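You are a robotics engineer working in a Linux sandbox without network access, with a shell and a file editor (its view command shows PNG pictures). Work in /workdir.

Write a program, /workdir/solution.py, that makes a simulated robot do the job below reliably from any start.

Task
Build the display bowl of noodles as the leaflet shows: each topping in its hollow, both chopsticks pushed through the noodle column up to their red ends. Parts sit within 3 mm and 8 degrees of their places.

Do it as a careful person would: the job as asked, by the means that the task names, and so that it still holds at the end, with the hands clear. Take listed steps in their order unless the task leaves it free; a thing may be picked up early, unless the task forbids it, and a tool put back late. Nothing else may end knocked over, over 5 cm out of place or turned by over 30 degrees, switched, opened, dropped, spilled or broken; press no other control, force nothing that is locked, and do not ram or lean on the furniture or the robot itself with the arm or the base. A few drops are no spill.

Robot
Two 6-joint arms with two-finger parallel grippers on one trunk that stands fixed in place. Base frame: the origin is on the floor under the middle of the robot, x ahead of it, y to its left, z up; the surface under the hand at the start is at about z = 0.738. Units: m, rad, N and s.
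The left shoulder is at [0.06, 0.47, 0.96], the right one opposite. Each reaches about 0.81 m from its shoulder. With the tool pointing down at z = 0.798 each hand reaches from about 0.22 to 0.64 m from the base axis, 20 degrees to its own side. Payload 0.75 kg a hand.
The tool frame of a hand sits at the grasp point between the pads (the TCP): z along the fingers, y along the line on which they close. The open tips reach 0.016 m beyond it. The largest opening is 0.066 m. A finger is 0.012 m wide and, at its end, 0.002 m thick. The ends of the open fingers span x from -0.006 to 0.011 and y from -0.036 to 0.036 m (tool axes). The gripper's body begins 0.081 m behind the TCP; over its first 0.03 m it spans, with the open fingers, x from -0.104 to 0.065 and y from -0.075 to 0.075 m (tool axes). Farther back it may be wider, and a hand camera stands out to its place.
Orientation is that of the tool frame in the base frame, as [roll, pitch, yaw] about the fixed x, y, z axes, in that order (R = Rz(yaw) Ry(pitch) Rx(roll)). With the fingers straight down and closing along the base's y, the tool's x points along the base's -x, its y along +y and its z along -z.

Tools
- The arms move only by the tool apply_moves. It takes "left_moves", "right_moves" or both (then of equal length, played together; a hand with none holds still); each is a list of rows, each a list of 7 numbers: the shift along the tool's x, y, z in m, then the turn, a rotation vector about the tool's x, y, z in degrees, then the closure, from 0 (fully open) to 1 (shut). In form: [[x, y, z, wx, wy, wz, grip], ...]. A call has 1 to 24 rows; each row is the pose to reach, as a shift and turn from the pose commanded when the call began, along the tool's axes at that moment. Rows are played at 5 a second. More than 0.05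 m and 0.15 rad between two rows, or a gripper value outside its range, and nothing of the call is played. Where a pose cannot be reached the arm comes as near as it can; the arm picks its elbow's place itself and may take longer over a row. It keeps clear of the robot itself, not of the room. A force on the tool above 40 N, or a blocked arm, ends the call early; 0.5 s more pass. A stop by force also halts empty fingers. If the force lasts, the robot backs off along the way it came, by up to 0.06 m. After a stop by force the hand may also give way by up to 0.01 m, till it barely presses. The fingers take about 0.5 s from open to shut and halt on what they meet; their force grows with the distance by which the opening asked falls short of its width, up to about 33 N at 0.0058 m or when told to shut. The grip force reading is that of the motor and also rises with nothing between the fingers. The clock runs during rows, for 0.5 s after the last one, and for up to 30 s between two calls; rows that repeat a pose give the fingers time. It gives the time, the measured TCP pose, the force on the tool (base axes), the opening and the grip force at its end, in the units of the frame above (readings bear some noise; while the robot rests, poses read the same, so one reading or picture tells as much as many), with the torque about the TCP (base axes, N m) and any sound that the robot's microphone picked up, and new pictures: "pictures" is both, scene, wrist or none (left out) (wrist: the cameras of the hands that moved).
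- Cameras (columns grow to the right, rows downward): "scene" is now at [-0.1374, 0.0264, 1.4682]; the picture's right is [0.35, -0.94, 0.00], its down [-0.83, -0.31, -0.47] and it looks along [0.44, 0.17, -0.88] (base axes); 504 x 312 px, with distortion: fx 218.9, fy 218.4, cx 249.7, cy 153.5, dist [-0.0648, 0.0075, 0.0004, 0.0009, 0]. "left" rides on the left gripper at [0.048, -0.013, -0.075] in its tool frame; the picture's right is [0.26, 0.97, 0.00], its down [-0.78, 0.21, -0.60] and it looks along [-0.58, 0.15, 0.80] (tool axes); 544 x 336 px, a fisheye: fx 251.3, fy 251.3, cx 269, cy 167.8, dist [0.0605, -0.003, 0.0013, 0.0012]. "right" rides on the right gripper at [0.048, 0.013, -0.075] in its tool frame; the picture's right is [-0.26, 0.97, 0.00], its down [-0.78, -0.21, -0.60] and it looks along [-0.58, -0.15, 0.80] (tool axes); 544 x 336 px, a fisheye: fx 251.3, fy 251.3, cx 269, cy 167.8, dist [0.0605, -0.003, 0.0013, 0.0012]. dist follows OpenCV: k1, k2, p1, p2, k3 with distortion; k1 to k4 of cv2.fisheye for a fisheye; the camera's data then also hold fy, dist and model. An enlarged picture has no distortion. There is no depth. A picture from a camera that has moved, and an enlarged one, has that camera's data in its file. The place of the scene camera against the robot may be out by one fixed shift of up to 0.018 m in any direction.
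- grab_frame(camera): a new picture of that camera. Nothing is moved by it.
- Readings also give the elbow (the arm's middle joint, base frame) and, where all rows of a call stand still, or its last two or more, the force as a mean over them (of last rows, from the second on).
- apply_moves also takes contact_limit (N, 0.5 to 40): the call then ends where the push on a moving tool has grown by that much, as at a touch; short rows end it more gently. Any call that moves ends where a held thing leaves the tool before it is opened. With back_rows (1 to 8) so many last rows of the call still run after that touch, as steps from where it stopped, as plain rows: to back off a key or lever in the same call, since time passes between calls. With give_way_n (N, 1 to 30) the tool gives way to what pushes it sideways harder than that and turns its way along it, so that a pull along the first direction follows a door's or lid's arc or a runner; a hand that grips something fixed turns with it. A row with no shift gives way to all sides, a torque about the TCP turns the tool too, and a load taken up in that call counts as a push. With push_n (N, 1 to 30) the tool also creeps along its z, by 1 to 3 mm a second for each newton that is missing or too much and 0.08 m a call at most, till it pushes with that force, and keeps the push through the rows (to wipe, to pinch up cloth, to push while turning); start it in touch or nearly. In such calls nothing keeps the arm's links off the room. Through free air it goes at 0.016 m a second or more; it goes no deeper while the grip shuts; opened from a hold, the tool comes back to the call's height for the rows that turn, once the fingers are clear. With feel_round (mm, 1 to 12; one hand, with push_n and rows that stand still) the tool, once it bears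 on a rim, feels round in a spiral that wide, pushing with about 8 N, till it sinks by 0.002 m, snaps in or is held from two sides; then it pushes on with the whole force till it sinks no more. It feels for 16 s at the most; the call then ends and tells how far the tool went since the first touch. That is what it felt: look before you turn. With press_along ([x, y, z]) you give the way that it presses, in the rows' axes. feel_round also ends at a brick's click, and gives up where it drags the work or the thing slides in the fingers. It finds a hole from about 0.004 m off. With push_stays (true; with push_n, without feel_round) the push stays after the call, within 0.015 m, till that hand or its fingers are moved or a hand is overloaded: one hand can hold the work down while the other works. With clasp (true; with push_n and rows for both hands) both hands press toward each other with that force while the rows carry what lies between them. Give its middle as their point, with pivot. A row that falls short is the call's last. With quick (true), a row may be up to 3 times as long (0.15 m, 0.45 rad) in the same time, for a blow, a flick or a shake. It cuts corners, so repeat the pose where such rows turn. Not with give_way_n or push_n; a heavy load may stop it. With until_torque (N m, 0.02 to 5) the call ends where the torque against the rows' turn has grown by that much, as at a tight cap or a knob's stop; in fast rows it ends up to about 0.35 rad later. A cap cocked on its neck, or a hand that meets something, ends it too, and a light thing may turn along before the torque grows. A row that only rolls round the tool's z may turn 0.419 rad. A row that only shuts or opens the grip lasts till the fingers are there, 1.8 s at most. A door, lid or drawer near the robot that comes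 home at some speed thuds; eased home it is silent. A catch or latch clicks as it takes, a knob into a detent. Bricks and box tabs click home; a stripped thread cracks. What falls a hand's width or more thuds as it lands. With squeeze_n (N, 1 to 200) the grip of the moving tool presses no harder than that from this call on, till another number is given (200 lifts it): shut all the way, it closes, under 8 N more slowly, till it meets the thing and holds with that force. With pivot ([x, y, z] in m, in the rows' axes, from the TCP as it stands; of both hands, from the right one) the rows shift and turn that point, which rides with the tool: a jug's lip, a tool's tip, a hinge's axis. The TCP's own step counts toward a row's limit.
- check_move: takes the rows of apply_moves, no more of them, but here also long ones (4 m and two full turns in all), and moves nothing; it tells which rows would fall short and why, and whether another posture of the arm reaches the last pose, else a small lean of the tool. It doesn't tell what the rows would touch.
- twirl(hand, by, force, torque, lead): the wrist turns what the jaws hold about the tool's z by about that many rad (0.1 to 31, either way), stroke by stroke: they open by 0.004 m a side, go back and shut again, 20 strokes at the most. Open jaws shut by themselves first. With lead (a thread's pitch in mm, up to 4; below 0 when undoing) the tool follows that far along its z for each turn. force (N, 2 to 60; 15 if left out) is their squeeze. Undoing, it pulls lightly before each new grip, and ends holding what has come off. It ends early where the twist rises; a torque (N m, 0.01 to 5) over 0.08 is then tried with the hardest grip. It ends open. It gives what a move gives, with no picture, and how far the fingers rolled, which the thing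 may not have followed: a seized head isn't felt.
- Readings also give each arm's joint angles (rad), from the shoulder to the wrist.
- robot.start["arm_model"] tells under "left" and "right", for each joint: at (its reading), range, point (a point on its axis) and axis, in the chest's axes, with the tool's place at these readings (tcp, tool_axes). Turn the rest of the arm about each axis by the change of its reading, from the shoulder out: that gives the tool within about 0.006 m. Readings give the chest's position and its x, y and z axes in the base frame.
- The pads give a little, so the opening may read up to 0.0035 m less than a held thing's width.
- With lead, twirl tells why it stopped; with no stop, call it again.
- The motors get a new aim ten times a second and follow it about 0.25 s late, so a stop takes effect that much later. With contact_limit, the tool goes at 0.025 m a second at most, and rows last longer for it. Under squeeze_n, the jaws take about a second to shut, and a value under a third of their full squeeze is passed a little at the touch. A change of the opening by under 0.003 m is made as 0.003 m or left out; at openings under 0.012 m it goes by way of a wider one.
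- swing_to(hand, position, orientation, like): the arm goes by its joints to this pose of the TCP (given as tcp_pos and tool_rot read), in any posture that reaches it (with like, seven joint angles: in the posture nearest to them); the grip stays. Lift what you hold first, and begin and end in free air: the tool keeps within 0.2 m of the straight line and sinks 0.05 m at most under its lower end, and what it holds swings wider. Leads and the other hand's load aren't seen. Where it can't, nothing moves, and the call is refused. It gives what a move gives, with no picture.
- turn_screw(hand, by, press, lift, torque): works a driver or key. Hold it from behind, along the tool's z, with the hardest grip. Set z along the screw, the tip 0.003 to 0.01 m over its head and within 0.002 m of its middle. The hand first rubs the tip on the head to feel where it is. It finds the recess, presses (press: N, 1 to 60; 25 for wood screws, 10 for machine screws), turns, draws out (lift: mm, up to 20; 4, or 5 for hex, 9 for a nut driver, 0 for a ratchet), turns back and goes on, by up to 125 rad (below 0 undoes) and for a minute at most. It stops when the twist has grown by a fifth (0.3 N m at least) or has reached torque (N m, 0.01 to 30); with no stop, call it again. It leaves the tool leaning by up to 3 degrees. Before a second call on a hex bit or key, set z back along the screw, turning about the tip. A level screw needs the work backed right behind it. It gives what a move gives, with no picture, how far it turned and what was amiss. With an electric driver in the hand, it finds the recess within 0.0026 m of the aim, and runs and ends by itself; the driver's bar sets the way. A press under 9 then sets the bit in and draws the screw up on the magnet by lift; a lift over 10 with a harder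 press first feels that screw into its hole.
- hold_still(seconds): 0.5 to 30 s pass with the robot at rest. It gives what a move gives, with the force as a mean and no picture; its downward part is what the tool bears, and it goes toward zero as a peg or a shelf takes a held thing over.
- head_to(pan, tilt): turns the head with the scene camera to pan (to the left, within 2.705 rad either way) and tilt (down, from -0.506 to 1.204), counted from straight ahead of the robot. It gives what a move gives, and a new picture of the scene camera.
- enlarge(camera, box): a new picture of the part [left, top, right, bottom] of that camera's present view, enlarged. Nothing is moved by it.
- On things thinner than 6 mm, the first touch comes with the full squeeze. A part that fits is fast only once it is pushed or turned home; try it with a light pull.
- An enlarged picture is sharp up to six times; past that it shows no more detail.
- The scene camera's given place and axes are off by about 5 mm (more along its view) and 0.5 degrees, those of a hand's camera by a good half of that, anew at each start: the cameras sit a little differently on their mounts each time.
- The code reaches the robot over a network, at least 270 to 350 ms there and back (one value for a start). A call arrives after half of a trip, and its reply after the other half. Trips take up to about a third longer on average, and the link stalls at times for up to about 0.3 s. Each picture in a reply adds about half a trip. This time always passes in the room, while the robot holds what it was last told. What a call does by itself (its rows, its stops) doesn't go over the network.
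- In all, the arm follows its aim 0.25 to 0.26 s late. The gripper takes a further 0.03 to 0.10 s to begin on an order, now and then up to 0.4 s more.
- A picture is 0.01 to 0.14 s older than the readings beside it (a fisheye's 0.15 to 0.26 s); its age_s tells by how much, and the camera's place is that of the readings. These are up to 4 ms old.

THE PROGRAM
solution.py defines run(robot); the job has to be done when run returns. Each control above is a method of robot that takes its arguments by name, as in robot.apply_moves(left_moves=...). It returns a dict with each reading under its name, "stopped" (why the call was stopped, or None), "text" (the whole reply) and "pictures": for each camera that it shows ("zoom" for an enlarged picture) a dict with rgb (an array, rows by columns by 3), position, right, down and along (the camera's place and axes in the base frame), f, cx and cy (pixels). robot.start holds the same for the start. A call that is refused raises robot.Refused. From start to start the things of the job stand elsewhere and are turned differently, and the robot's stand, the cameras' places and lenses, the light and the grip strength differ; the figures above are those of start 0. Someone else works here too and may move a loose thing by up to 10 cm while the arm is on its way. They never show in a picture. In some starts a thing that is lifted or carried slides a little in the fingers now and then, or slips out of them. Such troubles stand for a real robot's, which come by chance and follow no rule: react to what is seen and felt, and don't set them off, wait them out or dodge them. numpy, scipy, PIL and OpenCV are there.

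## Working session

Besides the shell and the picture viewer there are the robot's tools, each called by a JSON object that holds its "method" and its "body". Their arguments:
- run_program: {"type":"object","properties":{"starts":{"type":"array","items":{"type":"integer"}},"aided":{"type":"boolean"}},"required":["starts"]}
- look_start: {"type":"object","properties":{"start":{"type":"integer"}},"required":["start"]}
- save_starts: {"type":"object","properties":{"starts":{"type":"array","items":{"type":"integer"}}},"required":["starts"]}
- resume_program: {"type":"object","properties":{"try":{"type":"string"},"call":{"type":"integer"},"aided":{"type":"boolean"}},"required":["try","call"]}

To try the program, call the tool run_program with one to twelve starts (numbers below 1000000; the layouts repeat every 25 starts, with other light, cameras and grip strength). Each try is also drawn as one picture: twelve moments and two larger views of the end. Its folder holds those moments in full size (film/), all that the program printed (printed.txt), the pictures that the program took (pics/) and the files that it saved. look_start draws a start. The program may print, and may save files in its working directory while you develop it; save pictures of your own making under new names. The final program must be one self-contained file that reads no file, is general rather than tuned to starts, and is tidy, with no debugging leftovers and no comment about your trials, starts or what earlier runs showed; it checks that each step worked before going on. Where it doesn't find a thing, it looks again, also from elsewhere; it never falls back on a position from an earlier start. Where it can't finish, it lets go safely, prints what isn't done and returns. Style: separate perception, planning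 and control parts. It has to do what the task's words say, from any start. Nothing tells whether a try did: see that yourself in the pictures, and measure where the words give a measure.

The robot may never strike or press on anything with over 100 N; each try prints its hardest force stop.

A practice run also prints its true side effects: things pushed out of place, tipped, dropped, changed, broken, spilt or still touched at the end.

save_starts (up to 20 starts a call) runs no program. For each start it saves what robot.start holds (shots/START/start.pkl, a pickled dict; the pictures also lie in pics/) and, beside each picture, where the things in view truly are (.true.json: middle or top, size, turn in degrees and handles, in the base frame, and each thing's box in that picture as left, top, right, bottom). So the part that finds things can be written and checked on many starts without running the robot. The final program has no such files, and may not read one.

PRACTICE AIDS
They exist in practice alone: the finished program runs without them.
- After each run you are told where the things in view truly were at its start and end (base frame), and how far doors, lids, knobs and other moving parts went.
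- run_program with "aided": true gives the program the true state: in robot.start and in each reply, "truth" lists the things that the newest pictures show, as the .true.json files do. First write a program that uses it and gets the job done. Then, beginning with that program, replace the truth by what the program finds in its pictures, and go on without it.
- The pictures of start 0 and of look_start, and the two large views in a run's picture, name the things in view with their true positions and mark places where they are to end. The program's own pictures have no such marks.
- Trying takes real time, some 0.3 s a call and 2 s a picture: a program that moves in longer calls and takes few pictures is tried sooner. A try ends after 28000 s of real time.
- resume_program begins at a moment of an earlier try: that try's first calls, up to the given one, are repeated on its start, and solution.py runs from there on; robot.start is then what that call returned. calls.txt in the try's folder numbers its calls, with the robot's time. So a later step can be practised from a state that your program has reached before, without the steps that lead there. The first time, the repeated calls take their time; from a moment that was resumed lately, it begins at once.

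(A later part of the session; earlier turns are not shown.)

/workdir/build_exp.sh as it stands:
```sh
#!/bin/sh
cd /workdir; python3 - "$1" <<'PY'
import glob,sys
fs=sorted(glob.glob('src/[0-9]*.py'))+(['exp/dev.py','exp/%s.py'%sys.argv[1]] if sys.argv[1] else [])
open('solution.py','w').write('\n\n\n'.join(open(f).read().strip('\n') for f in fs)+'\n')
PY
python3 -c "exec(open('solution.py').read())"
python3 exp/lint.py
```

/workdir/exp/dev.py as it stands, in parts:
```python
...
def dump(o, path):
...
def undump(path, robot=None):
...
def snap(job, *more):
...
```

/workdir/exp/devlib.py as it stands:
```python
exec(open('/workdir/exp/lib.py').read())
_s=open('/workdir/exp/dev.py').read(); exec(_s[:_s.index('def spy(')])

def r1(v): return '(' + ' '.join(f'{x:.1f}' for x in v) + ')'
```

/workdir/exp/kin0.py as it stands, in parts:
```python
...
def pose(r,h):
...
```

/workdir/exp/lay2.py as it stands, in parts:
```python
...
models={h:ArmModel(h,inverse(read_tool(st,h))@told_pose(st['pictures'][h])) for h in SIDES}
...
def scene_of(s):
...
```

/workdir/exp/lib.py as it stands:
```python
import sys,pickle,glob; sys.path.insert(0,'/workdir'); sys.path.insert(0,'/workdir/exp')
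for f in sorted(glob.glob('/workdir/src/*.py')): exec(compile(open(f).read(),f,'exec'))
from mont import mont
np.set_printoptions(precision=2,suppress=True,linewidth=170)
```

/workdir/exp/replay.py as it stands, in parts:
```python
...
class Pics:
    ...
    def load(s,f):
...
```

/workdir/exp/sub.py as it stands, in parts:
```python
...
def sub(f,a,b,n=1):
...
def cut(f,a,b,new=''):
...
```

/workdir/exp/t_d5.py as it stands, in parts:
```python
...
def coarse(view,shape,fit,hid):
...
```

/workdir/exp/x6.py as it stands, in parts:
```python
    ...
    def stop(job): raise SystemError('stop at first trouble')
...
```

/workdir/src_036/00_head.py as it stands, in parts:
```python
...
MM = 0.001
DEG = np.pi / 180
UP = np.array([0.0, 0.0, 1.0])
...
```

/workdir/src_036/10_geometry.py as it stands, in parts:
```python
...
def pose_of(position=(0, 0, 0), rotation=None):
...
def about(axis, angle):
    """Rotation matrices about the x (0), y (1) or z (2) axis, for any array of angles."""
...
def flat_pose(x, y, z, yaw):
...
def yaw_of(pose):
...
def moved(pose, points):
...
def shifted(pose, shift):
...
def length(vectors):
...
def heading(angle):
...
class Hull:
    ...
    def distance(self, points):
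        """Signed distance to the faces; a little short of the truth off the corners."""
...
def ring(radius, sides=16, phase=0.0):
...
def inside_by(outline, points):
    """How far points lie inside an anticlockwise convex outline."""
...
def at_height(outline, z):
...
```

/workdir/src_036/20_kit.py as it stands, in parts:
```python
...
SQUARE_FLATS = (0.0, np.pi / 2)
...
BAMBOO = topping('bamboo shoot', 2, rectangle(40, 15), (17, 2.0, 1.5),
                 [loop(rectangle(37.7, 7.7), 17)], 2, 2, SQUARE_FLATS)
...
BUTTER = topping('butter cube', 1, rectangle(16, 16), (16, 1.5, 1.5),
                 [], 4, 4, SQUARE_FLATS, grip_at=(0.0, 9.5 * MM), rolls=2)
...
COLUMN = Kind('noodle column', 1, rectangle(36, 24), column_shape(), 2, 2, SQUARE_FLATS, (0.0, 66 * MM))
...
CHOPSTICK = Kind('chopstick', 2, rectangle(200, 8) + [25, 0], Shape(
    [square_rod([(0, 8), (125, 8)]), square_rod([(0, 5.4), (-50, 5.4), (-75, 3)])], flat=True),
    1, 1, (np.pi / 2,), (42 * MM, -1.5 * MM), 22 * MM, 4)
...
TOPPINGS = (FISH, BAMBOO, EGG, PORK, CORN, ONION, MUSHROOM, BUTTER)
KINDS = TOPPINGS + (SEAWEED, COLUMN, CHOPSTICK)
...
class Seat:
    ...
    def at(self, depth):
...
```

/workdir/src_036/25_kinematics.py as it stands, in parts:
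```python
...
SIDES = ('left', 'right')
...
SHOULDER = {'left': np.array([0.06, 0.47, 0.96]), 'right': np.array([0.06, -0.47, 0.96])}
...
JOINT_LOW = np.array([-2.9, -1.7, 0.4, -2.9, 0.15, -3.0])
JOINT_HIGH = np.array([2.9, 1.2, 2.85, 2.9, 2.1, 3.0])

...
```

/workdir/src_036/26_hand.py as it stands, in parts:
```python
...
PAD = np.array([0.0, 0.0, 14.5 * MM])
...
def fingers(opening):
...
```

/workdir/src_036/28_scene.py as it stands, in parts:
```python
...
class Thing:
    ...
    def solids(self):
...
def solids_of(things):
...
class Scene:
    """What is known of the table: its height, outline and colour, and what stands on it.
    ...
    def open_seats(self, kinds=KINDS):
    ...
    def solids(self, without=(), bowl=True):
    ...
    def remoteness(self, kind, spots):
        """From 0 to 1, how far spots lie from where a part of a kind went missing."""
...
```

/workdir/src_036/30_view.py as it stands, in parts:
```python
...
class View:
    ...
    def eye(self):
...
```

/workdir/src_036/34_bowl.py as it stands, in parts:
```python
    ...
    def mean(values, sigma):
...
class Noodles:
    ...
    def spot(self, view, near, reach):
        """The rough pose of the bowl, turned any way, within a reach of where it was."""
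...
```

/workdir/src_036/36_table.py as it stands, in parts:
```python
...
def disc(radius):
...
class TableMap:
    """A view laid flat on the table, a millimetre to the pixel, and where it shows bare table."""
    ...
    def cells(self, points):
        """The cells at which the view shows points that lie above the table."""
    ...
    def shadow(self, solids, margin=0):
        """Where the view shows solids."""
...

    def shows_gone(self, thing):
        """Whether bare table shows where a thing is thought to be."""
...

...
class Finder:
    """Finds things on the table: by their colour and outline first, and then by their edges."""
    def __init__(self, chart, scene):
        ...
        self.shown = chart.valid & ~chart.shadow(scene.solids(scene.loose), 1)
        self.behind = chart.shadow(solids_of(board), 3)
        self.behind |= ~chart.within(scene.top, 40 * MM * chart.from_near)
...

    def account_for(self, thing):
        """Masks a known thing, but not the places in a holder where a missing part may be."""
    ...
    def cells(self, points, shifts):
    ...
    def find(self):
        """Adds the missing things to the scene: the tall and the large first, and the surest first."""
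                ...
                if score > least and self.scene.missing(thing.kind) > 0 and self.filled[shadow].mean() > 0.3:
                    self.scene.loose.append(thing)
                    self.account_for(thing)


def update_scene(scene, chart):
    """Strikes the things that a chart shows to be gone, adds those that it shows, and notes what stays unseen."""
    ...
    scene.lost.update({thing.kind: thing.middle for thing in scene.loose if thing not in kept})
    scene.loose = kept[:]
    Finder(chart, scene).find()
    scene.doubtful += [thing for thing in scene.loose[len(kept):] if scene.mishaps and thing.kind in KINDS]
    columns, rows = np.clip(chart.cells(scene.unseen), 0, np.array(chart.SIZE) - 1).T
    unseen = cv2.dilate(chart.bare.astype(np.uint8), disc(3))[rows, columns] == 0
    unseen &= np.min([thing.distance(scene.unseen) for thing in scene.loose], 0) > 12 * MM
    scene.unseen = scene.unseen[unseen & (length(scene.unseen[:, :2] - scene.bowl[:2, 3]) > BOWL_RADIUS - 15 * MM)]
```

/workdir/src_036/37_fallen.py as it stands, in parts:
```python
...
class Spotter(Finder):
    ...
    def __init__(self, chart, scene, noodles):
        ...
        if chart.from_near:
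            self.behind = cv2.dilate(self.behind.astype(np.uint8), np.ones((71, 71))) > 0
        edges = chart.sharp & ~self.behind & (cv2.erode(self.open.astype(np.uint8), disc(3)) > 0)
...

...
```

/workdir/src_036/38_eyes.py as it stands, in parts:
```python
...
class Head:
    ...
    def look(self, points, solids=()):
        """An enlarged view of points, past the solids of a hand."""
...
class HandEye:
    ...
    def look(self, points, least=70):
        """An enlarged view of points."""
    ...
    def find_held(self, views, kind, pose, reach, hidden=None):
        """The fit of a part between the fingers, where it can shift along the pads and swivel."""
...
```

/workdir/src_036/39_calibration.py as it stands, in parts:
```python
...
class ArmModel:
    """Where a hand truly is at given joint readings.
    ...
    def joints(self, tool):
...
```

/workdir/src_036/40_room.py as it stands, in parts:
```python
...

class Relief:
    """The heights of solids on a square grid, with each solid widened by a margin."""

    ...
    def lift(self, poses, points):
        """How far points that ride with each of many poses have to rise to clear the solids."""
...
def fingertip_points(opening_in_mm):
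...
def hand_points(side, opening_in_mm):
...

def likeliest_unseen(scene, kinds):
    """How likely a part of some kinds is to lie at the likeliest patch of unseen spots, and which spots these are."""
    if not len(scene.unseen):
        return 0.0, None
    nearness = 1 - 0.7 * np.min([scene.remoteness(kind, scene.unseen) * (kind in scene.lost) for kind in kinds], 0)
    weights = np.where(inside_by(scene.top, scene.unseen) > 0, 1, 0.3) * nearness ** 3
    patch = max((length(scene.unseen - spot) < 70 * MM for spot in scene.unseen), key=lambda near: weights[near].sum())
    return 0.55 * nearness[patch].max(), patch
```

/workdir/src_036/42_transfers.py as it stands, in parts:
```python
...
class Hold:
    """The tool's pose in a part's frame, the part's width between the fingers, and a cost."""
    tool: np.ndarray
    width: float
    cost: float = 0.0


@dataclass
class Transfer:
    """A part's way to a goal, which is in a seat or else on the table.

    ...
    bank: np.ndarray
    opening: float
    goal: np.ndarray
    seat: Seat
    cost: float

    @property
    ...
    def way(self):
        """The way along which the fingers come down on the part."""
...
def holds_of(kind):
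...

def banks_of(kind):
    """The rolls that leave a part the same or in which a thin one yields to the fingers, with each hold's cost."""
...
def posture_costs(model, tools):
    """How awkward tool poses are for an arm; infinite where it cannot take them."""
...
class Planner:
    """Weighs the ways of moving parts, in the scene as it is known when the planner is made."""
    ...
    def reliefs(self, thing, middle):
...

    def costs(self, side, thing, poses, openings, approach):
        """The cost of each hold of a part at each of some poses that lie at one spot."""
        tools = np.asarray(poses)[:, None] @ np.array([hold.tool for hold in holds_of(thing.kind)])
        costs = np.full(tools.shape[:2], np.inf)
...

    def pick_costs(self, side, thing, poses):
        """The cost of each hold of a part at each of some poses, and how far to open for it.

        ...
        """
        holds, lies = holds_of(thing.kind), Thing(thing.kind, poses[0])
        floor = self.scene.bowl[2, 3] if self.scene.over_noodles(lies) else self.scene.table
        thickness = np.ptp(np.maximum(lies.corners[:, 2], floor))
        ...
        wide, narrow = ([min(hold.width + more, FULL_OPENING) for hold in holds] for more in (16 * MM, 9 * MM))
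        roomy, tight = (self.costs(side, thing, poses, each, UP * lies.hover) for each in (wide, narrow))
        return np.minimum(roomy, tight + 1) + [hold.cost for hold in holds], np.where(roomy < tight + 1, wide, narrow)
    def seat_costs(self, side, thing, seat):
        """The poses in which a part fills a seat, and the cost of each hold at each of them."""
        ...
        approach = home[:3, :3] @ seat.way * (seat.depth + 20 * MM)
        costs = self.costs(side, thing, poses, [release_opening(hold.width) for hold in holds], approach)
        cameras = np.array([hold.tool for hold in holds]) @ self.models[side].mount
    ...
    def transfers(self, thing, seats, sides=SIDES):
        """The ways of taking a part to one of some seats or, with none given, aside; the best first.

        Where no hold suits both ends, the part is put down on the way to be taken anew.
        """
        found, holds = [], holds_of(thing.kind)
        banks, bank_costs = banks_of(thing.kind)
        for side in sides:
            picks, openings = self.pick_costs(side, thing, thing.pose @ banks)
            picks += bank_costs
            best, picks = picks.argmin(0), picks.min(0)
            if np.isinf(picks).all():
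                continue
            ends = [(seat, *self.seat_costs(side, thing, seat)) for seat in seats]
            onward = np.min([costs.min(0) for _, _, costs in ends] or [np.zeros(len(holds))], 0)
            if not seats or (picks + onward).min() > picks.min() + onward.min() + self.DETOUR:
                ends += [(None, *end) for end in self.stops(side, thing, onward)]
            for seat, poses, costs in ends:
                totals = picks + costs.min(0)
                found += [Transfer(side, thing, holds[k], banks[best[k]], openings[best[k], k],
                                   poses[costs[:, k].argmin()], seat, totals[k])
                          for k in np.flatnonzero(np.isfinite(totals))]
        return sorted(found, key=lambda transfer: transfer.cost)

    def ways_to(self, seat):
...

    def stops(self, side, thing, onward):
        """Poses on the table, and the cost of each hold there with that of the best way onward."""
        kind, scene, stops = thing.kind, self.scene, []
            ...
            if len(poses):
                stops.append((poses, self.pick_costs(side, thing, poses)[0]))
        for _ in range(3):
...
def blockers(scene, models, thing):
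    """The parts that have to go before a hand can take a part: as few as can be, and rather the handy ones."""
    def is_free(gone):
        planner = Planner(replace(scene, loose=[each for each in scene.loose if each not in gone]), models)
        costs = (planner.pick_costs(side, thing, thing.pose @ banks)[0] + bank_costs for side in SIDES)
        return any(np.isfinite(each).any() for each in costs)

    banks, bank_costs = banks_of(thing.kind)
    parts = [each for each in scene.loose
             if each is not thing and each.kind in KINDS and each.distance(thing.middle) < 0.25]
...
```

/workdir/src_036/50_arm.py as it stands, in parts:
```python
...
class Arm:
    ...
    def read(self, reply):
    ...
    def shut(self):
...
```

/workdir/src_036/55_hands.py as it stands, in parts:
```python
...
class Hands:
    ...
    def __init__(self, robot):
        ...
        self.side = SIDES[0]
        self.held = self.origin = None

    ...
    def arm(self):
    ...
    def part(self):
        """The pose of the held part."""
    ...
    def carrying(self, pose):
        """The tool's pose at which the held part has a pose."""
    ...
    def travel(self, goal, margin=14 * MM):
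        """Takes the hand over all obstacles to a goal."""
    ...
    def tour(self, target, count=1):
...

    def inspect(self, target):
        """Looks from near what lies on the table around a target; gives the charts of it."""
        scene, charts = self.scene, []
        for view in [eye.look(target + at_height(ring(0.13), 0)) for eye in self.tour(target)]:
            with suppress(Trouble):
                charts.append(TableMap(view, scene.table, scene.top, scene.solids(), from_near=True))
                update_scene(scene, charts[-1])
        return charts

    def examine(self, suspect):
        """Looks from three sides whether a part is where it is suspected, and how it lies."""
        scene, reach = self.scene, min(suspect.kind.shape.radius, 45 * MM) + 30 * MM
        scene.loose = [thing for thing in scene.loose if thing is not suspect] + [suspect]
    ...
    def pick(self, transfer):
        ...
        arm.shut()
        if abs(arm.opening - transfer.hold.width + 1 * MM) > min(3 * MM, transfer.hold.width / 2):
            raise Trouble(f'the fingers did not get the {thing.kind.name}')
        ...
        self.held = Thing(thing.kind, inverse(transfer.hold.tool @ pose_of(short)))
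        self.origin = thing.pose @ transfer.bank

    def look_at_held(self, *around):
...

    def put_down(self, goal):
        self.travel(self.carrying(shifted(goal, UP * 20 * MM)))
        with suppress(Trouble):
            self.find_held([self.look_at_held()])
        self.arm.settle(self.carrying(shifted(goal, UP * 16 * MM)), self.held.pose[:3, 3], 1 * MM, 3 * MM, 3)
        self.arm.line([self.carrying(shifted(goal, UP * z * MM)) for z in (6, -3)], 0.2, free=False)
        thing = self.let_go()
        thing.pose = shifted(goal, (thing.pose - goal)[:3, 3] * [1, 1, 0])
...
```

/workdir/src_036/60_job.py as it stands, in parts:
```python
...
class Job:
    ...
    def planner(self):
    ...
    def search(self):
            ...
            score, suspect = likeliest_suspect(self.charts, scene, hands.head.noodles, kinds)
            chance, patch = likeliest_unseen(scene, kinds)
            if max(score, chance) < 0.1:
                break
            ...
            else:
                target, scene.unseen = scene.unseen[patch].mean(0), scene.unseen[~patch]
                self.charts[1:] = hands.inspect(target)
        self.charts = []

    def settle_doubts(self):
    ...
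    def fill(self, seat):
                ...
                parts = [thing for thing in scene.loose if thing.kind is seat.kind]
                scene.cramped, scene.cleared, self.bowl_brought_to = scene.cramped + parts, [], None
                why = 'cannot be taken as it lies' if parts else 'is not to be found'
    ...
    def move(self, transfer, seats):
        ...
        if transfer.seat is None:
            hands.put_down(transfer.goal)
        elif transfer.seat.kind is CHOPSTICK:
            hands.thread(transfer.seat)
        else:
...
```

```bash
cd /workdir && cat exp/sub.py; cat > /tmp/ed1.py <<'EOF'
exec(open('/workdir/exp/sub.py').read())
sub('25','JOINT_HIGH = np.array([2.9, 1.2, 2.85','JOINT_HIGH = np.array([2.9, 1.23, 2.85')
sub('42','''    """The tool's pose in a part's frame, the part's width between the fingers, and a cost."""
    tool: np.ndarray
    width: float
    cost: float = 0.0
''','''    """The tool's pose in a part's frame, the part's width between the fingers, and a cost.

    The give is how much narrower the part gets if it turns as the fingers shut.
    """
    tool: np.ndarray
    width: float
    cost: float = 0.0
    give: float = 0.0
''')
sub('42','''def banks_of(kind):''','''def makeshift_holds(thing):
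    """Holds across a part in any direction and at any slope, also by the very ends of the fingers."""
    holds, corners = [], thing.corners - thing.middle
    directions = yaw_of(thing.pose) + np.arange(32) * np.pi / 16
    widths = np.ptp(corners @ heading(directions).T, axis=0)
    for k, pitch, back in itertools.product(range(32), np.arange(-51, 52, 3) * DEG, (0, 4)):
        rotation = about(2, directions[k] - np.pi / 2) @ about(1, np.pi + pitch)
        tool = thing.level @ pose_of(UP * 4 * MM * abs(np.sin(pitch)), rotation) @ pose_of(-PAD - UP * back * MM)
        skew = abs(np.sin(k * np.pi / 8)) * (thing.kind.grips == SQUARE_FLATS)
        holds.append(Hold(tool, widths[k], 2 * skew + back / 3, widths[k] - widths.min()))
    return holds


def banks_of(kind):''')
sub('42','''    def costs(self, side, thing, poses, openings, approach):
        """The cost of each hold of a part at each of some poses that lie at one spot."""
        tools = np.asarray(poses)[:, None] @ np.array([hold.tool for hold in holds_of(thing.kind)])''',
'''    def costs(self, side, thing, poses, holds, openings, approach):
        """The cost of each of some holds of a part at each of some poses that lie at one spot."""
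        tools = np.asarray(poses)[:, None] @ np.array([hold.tool for hold in holds])''')
sub('42','''    def pick_costs(self, side, thing, poses):
        """The cost of each hold of a part at each of some poses, and how far to open for it.''','''    def pick_costs(self, side, thing, poses, holds):
        """The cost of each of some holds of a part at each of some poses, and how far to open for it.''')
sub('42','''        holds, lies = holds_of(thing.kind), Thing(thing.kind, poses[0])
''','''        lies = Thing(thing.kind, poses[0])
''')
sub('42','self.costs(side, thing, poses, each, UP','self.costs(side, thing, poses, holds, each, UP')
sub('42','self.costs(side, thing, poses, [release','self.costs(side, thing, poses, holds, [release')
sub('42','''        Where no hold suits both ends, the part is put down on the way to be taken anew.
        """
        found, holds = [], holds_of(thing.kind)
        banks, bank_costs = banks_of(thing.kind)
        for side in sides:
            picks, openings = self.pick_costs(side, thing, thing.pose @ banks)
            picks += bank_costs
            best, picks = picks.argmin(0), picks.min(0)
            if np.isinf(picks).all():
                continue
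            ends = [(seat, *self.seat_costs(side, thing, seat)) for seat in seats]
            onward = np.min([costs.min(0) for _, _, costs in ends] or [np.zeros(len(holds))], 0)
            if not seats or (picks + onward).min() > picks.min() + onward.min() + self.DETOUR:
                ends += [(None, *end) for end in self.stops(side, thing, onward)]
            for seat, poses, costs in ends:
                totals = picks + costs.min(0)
                found += [Transfer(side, thing, holds[k], banks[best[k]], openings[best[k], k],
                                   poses[costs[:, k].argmin()], seat, totals[k])
                          for k in np.flatnonzero(np.isfinite(totals))]
        return sorted(found, key=lambda transfer: transfer.cost)
''','''        Where no hold suits both ends, or only a makeshift one takes it, the part is put
        down on the way to be taken anew.
        """
        starts = list(filter(None, (self.picks(side, thing) for side in sides)))
        if not starts:
            starts, seats = filter(None, (self.makeshift_picks(side, thing) for side in sides)), []
        return sorted((way for picks in starts for way in self.completed(picks, seats)), key=lambda way: way.cost)

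    def picks(self, side, thing):
        """For each proper hold of a part, a transfer that has no goal yet; none if the hand cannot take the part."""
        holds, (banks, bank_costs) = holds_of(thing.kind), banks_of(thing.kind)
        costs, openings = self.pick_costs(side, thing, thing.pose @ banks, holds)
        costs += bank_costs
        return [Transfer(side, thing, holds[k], banks[best], openings[best, k], costs[best, k])
                for k, best in enumerate(costs.argmin(0))] if np.isfinite(costs).any() else []

    def makeshift_picks(self, side, thing):
        """The best few transfers, without a goal yet, in which a hand takes a free part by a makeshift hold."""
        if not thing.kind.stands_free:
            return []
        holds = makeshift_holds(thing)
        (costs,), (openings,) = self.pick_costs(side, thing, [thing.pose], holds)
        return [Transfer(side, thing, holds[k], np.eye(4), openings[k], costs[k])
                for k in np.argsort(costs)[:12] if np.isfinite(costs[k])]

    def completed(self, picks, seats):
        """The transfers that go on from one hand's picks of a part to one of some seats, or to a stop."""
        side, thing, holds = picks[0].side, picks[0].thing, [pick.hold for pick in picks]
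        first = np.array([pick.cost for pick in picks])
        ends = [(seat, *self.seat_costs(side, thing, seat)) for seat in seats]
        onward = np.min([costs.min(0) for _, _, costs in ends] or [np.zeros(len(holds))], 0)
        if not seats or (first + onward).min() > first.min() + onward.min() + self.DETOUR:
            ends += [(None, *end) for end in self.stops(side, thing, holds, onward)]
        return [replace(picks[k], cost=first[k] + costs[:, k].min(), goal=poses[costs[:, k].argmin()], seat=seat)
                for seat, poses, costs in ends for k in np.flatnonzero(np.isfinite(first + costs.min(0)))]
''')
sub('42','''    opening: float
    goal: np.ndarray
    seat: Seat
    cost: float
''','''    opening: float
    cost: float
    goal: np.ndarray = None
    seat: Seat = None
''')
sub('42','''    def stops(self, side, thing, onward):
        """Poses on the table, and the cost of each hold there with that of the best way onward."""''','''    def stops(self, side, thing, holds, onward):
        """Poses on the table, and the cost of each of some holds there with that of the best way onward."""''')
sub('42','self.pick_costs(side, thing, poses)[0]','self.pick_costs(side, thing, poses, holds)[0]')
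sub('42','''        costs = (planner.pick_costs(side, thing, thing.pose @ banks)[0] + bank_costs for side in SIDES)
        return any(np.isfinite(each).any() for each in costs)

    banks, bank_costs = banks_of(thing.kind)
''','''        return any(planner.picks(side, thing) or planner.makeshift_picks(side, thing) for side in SIDES)

''')
EOF
python3 /tmp/ed1.py; grep -n "Transfer(" src/*.py | cut -c1-120
cat > exp/mkmodels.py <<'EOF'
exec(open('/workdir/exp/devlib.py').read()); import re
out=[]
for d in sorted(glob.glob('/workdir/runs/03[05]_*')):
    n=sorted(int(re.findall(r'snap(\d+)',f)[0]) for f in glob.glob(d+'/snap*.pkl'))[-1]
    j=undump(f'{d}/snap{n}.pkl')[1]; out.append({h:dict(vars(m)) for h,m in j.hands.models.items()})
    m=j.hands.models['right']; print(d[-2:],'base',m.base[:3,3]*1e3+ (m.base[:3,:3]-np.eye(3))@SHOULDER['right']*1e3,'shoulder off at stretch',round((m.offsets[1]+m.sag[1]*.52)*1e3))
pickle.dump(out,open('/workdir/exp/models.pkl','wb'))
EOF
python3 exp/mkmodels.py
```

```text
import os
def _f(f): return '/workdir/src/'+[x for x in os.listdir('/workdir/src') if x.startswith(f)][0] if len(f)==2 else f
def sub(f,a,b,n=1):
    f=_f(f); s=open(f).read()
    if a not in s: print('MISSING',f,repr(a[:70])); return
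    open(f,'w').write(s.replace(a,b,n))
def cut(f,a,b,new=''):
    f=_f(f); s=open(f).read()
    try: i=s.index(a); j=s.index(b,i+1) if b else len(s)
    except ValueError: print('MISSING cut',f,repr(a[:50]),repr(b)); open('/tmp/lost.txt','a').write(new); return ''
    open(f,'w').write(s[:i]+new+s[j:]); return s[i:j]
src/42_transfers.py:229:        return [Transfer(side, thing, holds[k], banks[best], openings[best, k], costs[best, k])
src/42_transfers.py:238:        return [Transfer(side, thing, holds[k], np.eye(4), openings[k], costs[k])
37 base [-16.02   5.57  14.1 ] shoulder off at stretch 4
39 base [ 11.51 -13.91   7.  ] shoulder off at stretch -4
40 base [ 3.38 -6.97 12.67] shoulder off at stretch 8
41 base [11.47 -5.08  6.94] shoulder off at stretch 0
42 base [ -2.11 -10.74  -1.28] shoulder off at stretch -6
43 base [-3.19 15.72 10.43] shoulder off at stretch 3
44 base [ 8.8  13.95 -5.8 ] shoulder off at stretch -13
50 base [-5.96 -6.62  5.67] shoulder off at stretch -17
55 base [ 9.86 13.81  3.79] shoulder off at stretch -4
56 base [2.05 6.52 2.81] shoulder off at stretch -13
60 base [-11.31   2.71  15.3 ] shoulder off at stretch 1
61 base [16.42 10.88  5.24] shoulder off at stretch 8
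51 base [ 5.03  7.13 -0.26] shoulder off at stretch -3
52 base [-6.43 -4.41  8.41] shoulder off at stretch -10
53 base [ -8.45 -12.86   7.28] shoulder off at stretch 4
54 base [-11.26 -15.64   4.19] shoulder off at stretch 1
57 base [ 4.27 -0.57  8.  ] shoulder off at stretch -10
58 base [-9.51  7.61 12.11] shoulder off at stretch -7
59 base [8.07 9.96 9.64] shoulder off at stretch -2
62 base [-11.    -8.88   8.51] shoulder off at stretch 2
63 base [-20.37 -10.01  -0.35] shoulder off at stretch -8
64 base [22.21  0.98  1.91] shoulder off at stretch -8
65 base [-9.46 -5.19  1.45] shoulder off at stretch 4
66 base [ 5.33  2.01 -0.24] shoulder off at stretch 7
```

```bash
cd /workdir && cat >> exp/lay2.py <<'EOF'
MODELS=pickle.load(open('/workdir/exp/models.pkl','rb'))
def models_of(k):
    ms={h:ArmModel(h,None) for h in SIDES}
    for h in SIDES: vars(ms[h]).update(MODELS[k][h])
    return ms
def shifted_scene(sc,d):
    return Scene(sc.table+d[2],shifted(sc.bowl,d),sc.top+d[:2],loose=[Thing(t.kind,shifted(t.pose,d)) for t in sc.loose])
def tell(w,ms):
    g=w.grasp; m=ms[w.side]
    return f"{w.side[0]} {'seat' if w.seat else 'stop'} c{w.cost:.1f} tilt{np.arccos(-g[2,2])/DEG:.0f} cam{'up' if g[2,0]>0 else 'dn'} w{w.hold.width/MM:.0f}-{w.hold.give/MM:.0f} h{(moved(g,PAD)[2]-w.thing.corners[:,2].min())/MM:.0f} q1={m.joints(g)[1]:.3f}"
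EOF
cat > exp/t_r5.py <<'EOF'
exec(open('/workdir/exp/lay2.py').read())
sc0=scene_of(20); b=max([t for t in sc0.loose if t.kind is BAMBOO],key=lambda t:t.pose[0,3])
off=np.r_[b.pose[:2,3]-[.6875,-.1005],sc0.table-.748]; print(off*1e3)
sc0.bowl=flat_pose(.36,.03,sc0.bowl[2,3],-82*DEG); sc0.loose=[t for t in sc0.loose if t.kind is not COLUMN]
for k in range(24):
    ms=models_of(k); p=np.array([.66,-.06,.748]); sc=shifted_scene(sc0,moved(ms['right'].base,p)-p-off); out=[]
    for kind in (BAMBOO,BUTTER):
        if kind is BUTTER: sc.loose=[t for t in sc.loose if t.kind not in TOPPINGS[:-1]]
        th=max([t for t in sc.loose if t.kind is kind],key=lambda t:t.pose[0,3]); t0=time.time()
        ws=Planner(sc,ms).transfers(th,sc.open_seats([kind])[:1])
        out.append((tell(ws[0],ms) if ws else 'NONE '+str([t.kind.name for t in blockers(sc,ms,th)]))+f' n{len(ws)} t{time.time()-t0:.1f}')
    print(k,' | '.join(out))
EOF
python3 exp/t_r5.py
```

```text
[ 2.26  9.85 11.51]
0 r stop c15.4 tilt42 camup w40-25 h14 q1=1.196 n24 t0.4 | NONE ['chopstick'] n0 t1.0
1 r stop c17.0 tilt48 camdn w40-25 h11 q1=1.194 n20 t0.4 | NONE ['chopstick'] n0 t1.0
2 r stop c15.7 tilt42 camup w40-25 h14 q1=1.200 n24 t0.4 | NONE ['chopstick'] n0 t1.0
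3 r stop c15.4 tilt42 camup w40-25 h14 q1=1.196 n22 t0.4 | NONE ['chopstick'] n0 t0.9
4 r stop c17.8 tilt48 camdn w40-25 h11 q1=1.202 n18 t0.4 | NONE ['chopstick'] n0 t0.9
5 r stop c15.5 tilt42 camup w40-25 h14 q1=1.198 n22 t0.4 | NONE ['chopstick'] n0 t1.0
6 r stop c18.0 tilt48 camdn w40-25 h11 q1=1.207 n16 t0.4 | NONE ['chopstick'] n0 t1.0
7 r stop c18.0 tilt48 camdn w40-25 h11 q1=1.208 n14 t0.3 | NONE ['chopstick'] n0 t1.0
8 r stop c17.5 tilt48 camdn w40-25 h11 q1=1.201 n18 t0.4 | NONE ['chopstick'] n0 t1.0
9 r stop c17.7 tilt48 camdn w40-25 h11 q1=1.197 n20 t0.3 | NONE ['chopstick'] n0 t1.0
10 r stop c15.7 tilt42 camup w40-25 h14 q1=1.204 n16 t0.3 | NONE ['chopstick'] n0 t0.9
11 r stop c15.6 tilt42 camup w40-25 h14 q1=1.199 n24 t0.4 | NONE ['chopstick'] n0 t1.0
12 r stop c15.8 tilt42 camup w40-25 h14 q1=1.205 n20 t0.4 | NONE ['chopstick'] n0 t1.0
13 r stop c17.7 tilt48 camdn w40-25 h11 q1=1.202 n16 t0.4 | NONE ['chopstick'] n0 t0.9
14 r stop c15.7 tilt42 camup w40-25 h14 q1=1.203 n18 t0.4 | NONE ['chopstick'] n0 t1.0
15 r stop c17.4 tilt48 camdn w40-25 h11 q1=1.201 n14 t0.4 | NONE ['chopstick'] n0 t0.9
16 r stop c17.7 tilt48 camdn w40-25 h11 q1=1.203 n14 t0.3 | NONE ['chopstick'] n0 t0.9
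17 r stop c16.0 tilt42 camup w40-25 h14 q1=1.209 n20 t0.3 | NONE ['chopstick'] n0 t0.9
18 r stop c15.7 tilt42 camup w40-25 h14 q1=1.203 n22 t0.4 | NONE ['chopstick'] n0 t1.0
19 r stop c15.4 tilt42 camup w40-25 h14 q1=1.195 n24 t0.4 | NONE ['chopstick'] n0 t1.0
20 r stop c17.3 tilt48 camdn w40-25 h11 q1=1.199 n18 t0.4 | NONE ['chopstick'] n0 t1.0
21 r stop c17.8 tilt48 camdn w40-25 h11 q1=1.204 n16 t0.4 | NONE ['chopstick'] n0 t1.0
22 r stop c15.6 tilt42 camup w40-25 h14 q1=1.198 n24 t0.4 | NONE ['chopstick'] n0 t1.0
23 r stop c15.6 tilt42 camup w40-25 h14 q1=1.199 n24 t0.4 | NONE ['chopstick'] n0 t0.9
```

```bash
cd /workdir && cat > /tmp/ed2.py <<'EOF'
exec(open('/workdir/exp/sub.py').read())
cut('42','def makeshift_holds','def banks_of','''def makeshift_holds(thing):
    """Holds across a part in any direction and at any slope, also by the very ends of the fingers."""
    holds, directions = [], yaw_of(thing.pose) + np.arange(32) * np.pi / 16
    spans = (thing.corners - thing.middle) @ heading(directions).T
    widths, middles = np.ptp(spans, axis=0), heading(directions) * (spans.min(0) + spans.max(0))[:, None] / 2
    for k, pitch, back in itertools.product(range(32), np.arange(-54, 55, 3) * DEG, (0, 4)):
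        rotation = about(2, directions[k] - np.pi / 2) @ about(1, np.pi + pitch)
        pad = thing.level @ pose_of(middles[k] + UP * 4 * MM * abs(np.sin(pitch)), rotation)
        skew = abs(np.sin(k * np.pi / 8)) * (thing.kind.grips == SQUARE_FLATS)
        holds.append(Hold(pad @ pose_of(-PAD - UP * back * MM), widths[k], 2 * skew + back / 3, widths[k] - min(widths)))
    return holds


''')
sub('42','''    give: float = 0.0
''','''    give: float = 0.0

    @property
    def is_steady(self):
        return self.give < 1.5 * MM

    def is_met_by(self, opening):
        """Whether fingers that have shut to an opening hold the part."""
        slack = min(3 * MM, self.width / 2)
        return -self.give - slack <= opening + 1 * MM - self.width <= slack
''')
sub('55','''        if abs(arm.opening - transfer.hold.width + 1 * MM) > min(3 * MM, transfer.hold.width / 2):''','''        if not transfer.hold.is_met_by(arm.opening):''')
sub('55','''        self.origin = thing.pose @ transfer.bank
''','''        self.hold, self.origin = transfer.hold, thing.pose @ transfer.bank
''')
sub('55','self.held = self.origin = None','self.held = self.hold = self.origin = None')
sub('55','''    def put_down(self, goal):
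        self.travel(self.carrying(shifted(goal, UP * 20 * MM)))
        with suppress(Trouble):
            self.find_held([self.look_at_held()])
''','''    def put_down(self, goal):
        """Sets the held part down; one that may have turned in the fingers is still to be looked at."""
        self.travel(self.carrying(shifted(goal, UP * 20 * MM)))
        if self.hold.is_steady:
            with suppress(Trouble):
                self.find_held([self.look_at_held()])
''')
sub('55','''        self.scene.loose.append(thing)

    def free''','''        self.scene.loose.append(thing)
        if not self.hold.is_steady:
            self.scene.doubtful.append(thing)

    def free''')
sub('60','''            hands.put_down(transfer.goal)
''','''            hands.put_down(transfer.goal)
            self.settle_doubts()
''')
# search
sub('60','''            chance, patch = likeliest_unseen(scene, kinds)
''','''            chance, spot = likeliest_unseen(scene, kinds)
''')
sub('60','''                target, scene.unseen = scene.unseen[patch].mean(0), scene.unseen[~patch]
                self.charts[1:] = hands.inspect(target)
''','''                self.charts[1:] = hands.inspect(spot)
''')
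cut('40','def likeliest_unseen',None,'''def likeliest_unseen(scene, kinds):
    """How likely a part of some kinds is to lie at the likeliest patch of unseen spots, and its innermost spot."""
    spots = scene.unseen
    if not len(spots):
        return 0.0, None
    nearness = 1 - 0.7 * np.min([scene.remoteness(kind, spots) * (kind in scene.lost) for kind in kinds], 0)
    weights = np.where(inside_by(scene.top, spots) > 0, 1, 0.3) * nearness ** 3
    patch = max((length(spots - spot) < PATCH_RADIUS for spot in spots), key=lambda near: weights[near].sum())
    return 0.55 * nearness[patch].max(), spots[length(spots - spots[patch].mean(0)).argmin()]
''')
sub('40','''class Relief:''','''PATCH_RADIUS = 70 * MM


class Relief:''')
cut('55','    def inspect(','    def examine(','''    def inspect(self, target):
        """Looks from near what lies on the table around an unseen spot; gives the charts of it."""
        scene, charts = self.scene, []
        for view in [eye.look(target + at_height(ring(0.13), 0)) for eye in self.tour(target)]:
            with suppress(Trouble):
                charts.append(TableMap(view, scene.table, scene.top, scene.solids(), from_near=True))
                update_scene(scene, charts[-1])
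        shown = np.any([chart.shows(scene.unseen, scene.solids()) for chart in charts], 0)
        scene.unseen = scene.unseen[length(scene.unseen - target) > np.where(shown, PATCH_RADIUS, 25 * MM)]
        return charts

''')
sub('36','''    def shows_gone(self, thing):''','''    def at(self, mask, spots):
        """A mask's values at spots."""
        columns, rows = np.clip(self.cells(spots), 0, np.array(self.SIZE) - 1).T
        return mask[rows, columns]

    def shows(self, spots, solids):
        """Which spots the view shows past solids, with room around them for a small part."""
        return self.at(cv2.erode((self.valid & ~self.shadow(solids)).astype(np.uint8), disc(10)) > 0, spots)

    def shows_gone(self, thing):''')
sub('36','''    columns, rows = np.clip(chart.cells(scene.unseen), 0, np.array(chart.SIZE) - 1).T
    unseen = cv2.dilate(chart.bare.astype(np.uint8), disc(3))[rows, columns] == 0
''','''    unseen = chart.at(cv2.dilate(chart.bare.astype(np.uint8), disc(3)) == 0, scene.unseen)
''')
sub('36','''    scene.loose = kept[:]
    Finder(chart, scene).find()
    scene.doubtful += [thing for thing in scene.loose[len(kept):] if scene.mishaps and thing.kind in KINDS]
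''','''    scene.loose = kept
    Finder(chart, scene).find()
''')
sub('36','''                    self.scene.loose.append(thing)
                    self.account_for(thing)
''','''                    self.add(thing, score)

    def add(self, thing, score):
        """Notes a thing. A part stays in doubt if it may have fallen, or if it fits poorly even from near."""
        self.scene.loose.append(thing)
        self.account_for(thing)
        if thing.kind in KINDS and (self.scene.mishaps or self.chart.from_near and score < 0.55):
            self.scene.doubtful.append(thing)
''')
sub('36','self.behind = chart.shadow(solids_of(board), 3)','self.behind = chart.shadow(solids_of(board), 20 if chart.from_near else 3)')
sub('37','np.ones((71, 71))','np.ones((71, 71))')
sub('60','''                scene.cramped, scene.cleared, self''','''                scene.doubtful += [thing for thing in parts if scene.cramped.count(thing) > 1]
                scene.cramped, scene.cleared, self''')
EOF
python3 /tmp/ed2.py; ./build_exp.sh x4; awk 'length>120 {print FILENAME": "FNR}' src/*.py; python3 exp/t_r5.py | cut -d'|' -f2 | head -12
```

```text
src/42_transfers.py: 81
[ 2.26  9.85 11.51]
 NONE ['chopstick'] n0 t1.1
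 NONE ['chopstick'] n0 t1.0
 NONE ['chopstick'] n0 t1.1
 NONE ['chopstick'] n0 t1.0
 NONE ['chopstick'] n0 t1.0
 NONE ['chopstick'] n0 t1.0
 NONE ['chopstick'] n0 t1.0
 NONE ['chopstick'] n0 t1.1
 NONE ['chopstick'] n0 t1.1
 NONE ['chopstick'] n0 t1.0
 NONE ['chopstick'] n0 t1.0
```

```bash
cd /workdir && cat > /tmp/ed3.py <<'EOF'
exec(open('/workdir/exp/sub.py').read())
sub('36','self.behind = chart.shadow(solids_of(board), 20 if chart.from_near else 3)','self.behind = chart.shadow(solids_of(board), 3)')
sub('42','''        skew = abs(np.sin(k * np.pi / 8)) * (thing.kind.grips == SQUARE_FLATS)
        holds.append(Hold(pad @ pose_of(-PAD - UP * back * MM), widths[k], 2 * skew + back / 3, widths[k] - min(widths)))
''','''        cost = back / 3 + 2 * abs(np.sin(k * np.pi / 8)) * (thing.kind.grips == SQUARE_FLATS)
        holds.append(Hold(pad @ pose_of(-PAD - UP * back * MM), widths[k], cost, widths[k] - widths.min()))
''')
EOF
python3 /tmp/ed3.py; cat > exp/t_r6.py <<'EOF'
exec(open('/workdir/exp/lay2.py').read())
sc=scene_of(20); off=np.array([2.26,9.85,11.51])*MM
sc.bowl=flat_pose(.36,.03,sc.bowl[2,3],-82*DEG); sc=shifted_scene(sc,-off); sc.loose=[t for t in sc.loose if t.kind not in TOPPINGS[:-1]+(COLUMN,)]
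th=[t for t in sc.loose if t.kind is BUTTER][0]; print(th.middle*1e3,yaw_of(th.pose)/DEG)
for t in sc.loose:
    if t.kind is CHOPSTICK: print('tip',t.corners[t.corners[:,1].argmax()]*1e3, t.distance(th.middle)*1e3)
P=Planner(sc,models); holds=makeshift_holds(th)
for side in SIDES:
    m=models[side]; T=np.array([th.pose@h.tool for h in holds]); pc=posture_costs(m,T); rows=[]
    for k in np.flatnonzero(np.isfinite(pc)):
        h=holds[k]; t=T[k:k+1]; op=round(h.width/MM)+9; coarse,*fine=P.reliefs(th,th.middle)
        hl=coarse.lift(t,hand_points(side,op))[0]/MM; fl=fine[-1].lift(t,fingertip_points(op))[0]/MM
        rows.append((round(max(hl+4.8,fl+1.5),1),f"w{h.width/MM:.0f} tilt {np.arccos(-t[0,2,2])/DEG:.0f} az {np.arctan2(t[0,1,2],t[0,0,2])/DEG:.0f} cam{'up' if t[0,2,0]>0 else 'dn'} hand {hl:.0f} tips {fl:.0f}"))
    print(side,len(rows),*sorted(rows)[:5],sep='\n')
print([tell(w,models) for t in sc.loose if t.kind is CHOPSTICK for w in P.transfers(t,[])[:1]])
EOF
python3 exp/t_r6.py
```

```text
[620.56 -12.13 755.99] -2.7683792533478884
tip [617.9  -39.88 768.49] 27.870265499321384
tip [568.62 -31.01 768.47] 52.69642522691794
left
28
(np.float64(38.9), 'w23 tilt 48 az -48 camdn hand 34 tips -9')
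(np.float64(41.1), 'w22 tilt 54 az -59 camdn hand 36 tips -9')
(np.float64(43.8), 'w23 tilt 51 az -48 camdn hand 39 tips -9')
(np.float64(44.4), 'w22 tilt 48 az -37 camdn hand 40 tips -9')
(np.float64(44.8), 'w23 tilt 48 az -48 camup hand 40 tips -9')
right
84
(np.float64(3.5), 'w22 tilt 42 az 53 camdn hand -3 tips 2')
(np.float64(4.5), 'w22 tilt 42 az 53 camdn hand -0 tips 3')
(np.float64(4.5), 'w22 tilt 45 az 53 camdn hand -2 tips 3')
(np.float64(4.7), 'w23 tilt 39 az 42 camdn hand -0 tips 3')
(np.float64(5.5), 'w21 tilt 48 az 65 camdn hand 1 tips -9')
['r stop c5.6 tilt20 camup w8-0 h3 q1=1.061', 'r stop c5.1 tilt10 camup w8-0 h3 q1=0.960']
```

```bash
cd /workdir && ./build_exp.sh x4 && timeout 500 python3 exp/mock.py 17 2>&1 | tail -5
```

```text
[455]   column (342.2 29.3) (0.0 0.0 0.0 0.0 0.0 0.0) [0, 0, 0]
[455]   threaded 0.90 (0.0 0.0 0.0 0.0 0.0 0.0)
Done: all parts sit in their places.
real {'swing_to': (2, 0), 'head_to': (1, 0), 'hold_still': (1, 0), 'grab_framescene': (2, 0), 'enlargescene': (30, 0), 'apply_moves': (327, 0), 'enlargeleft': (51, 0), 'enlargeright': (42, 0)} cpu 65 
Done: all parts sit in their places.;  calls 456 t 765 real 52
```

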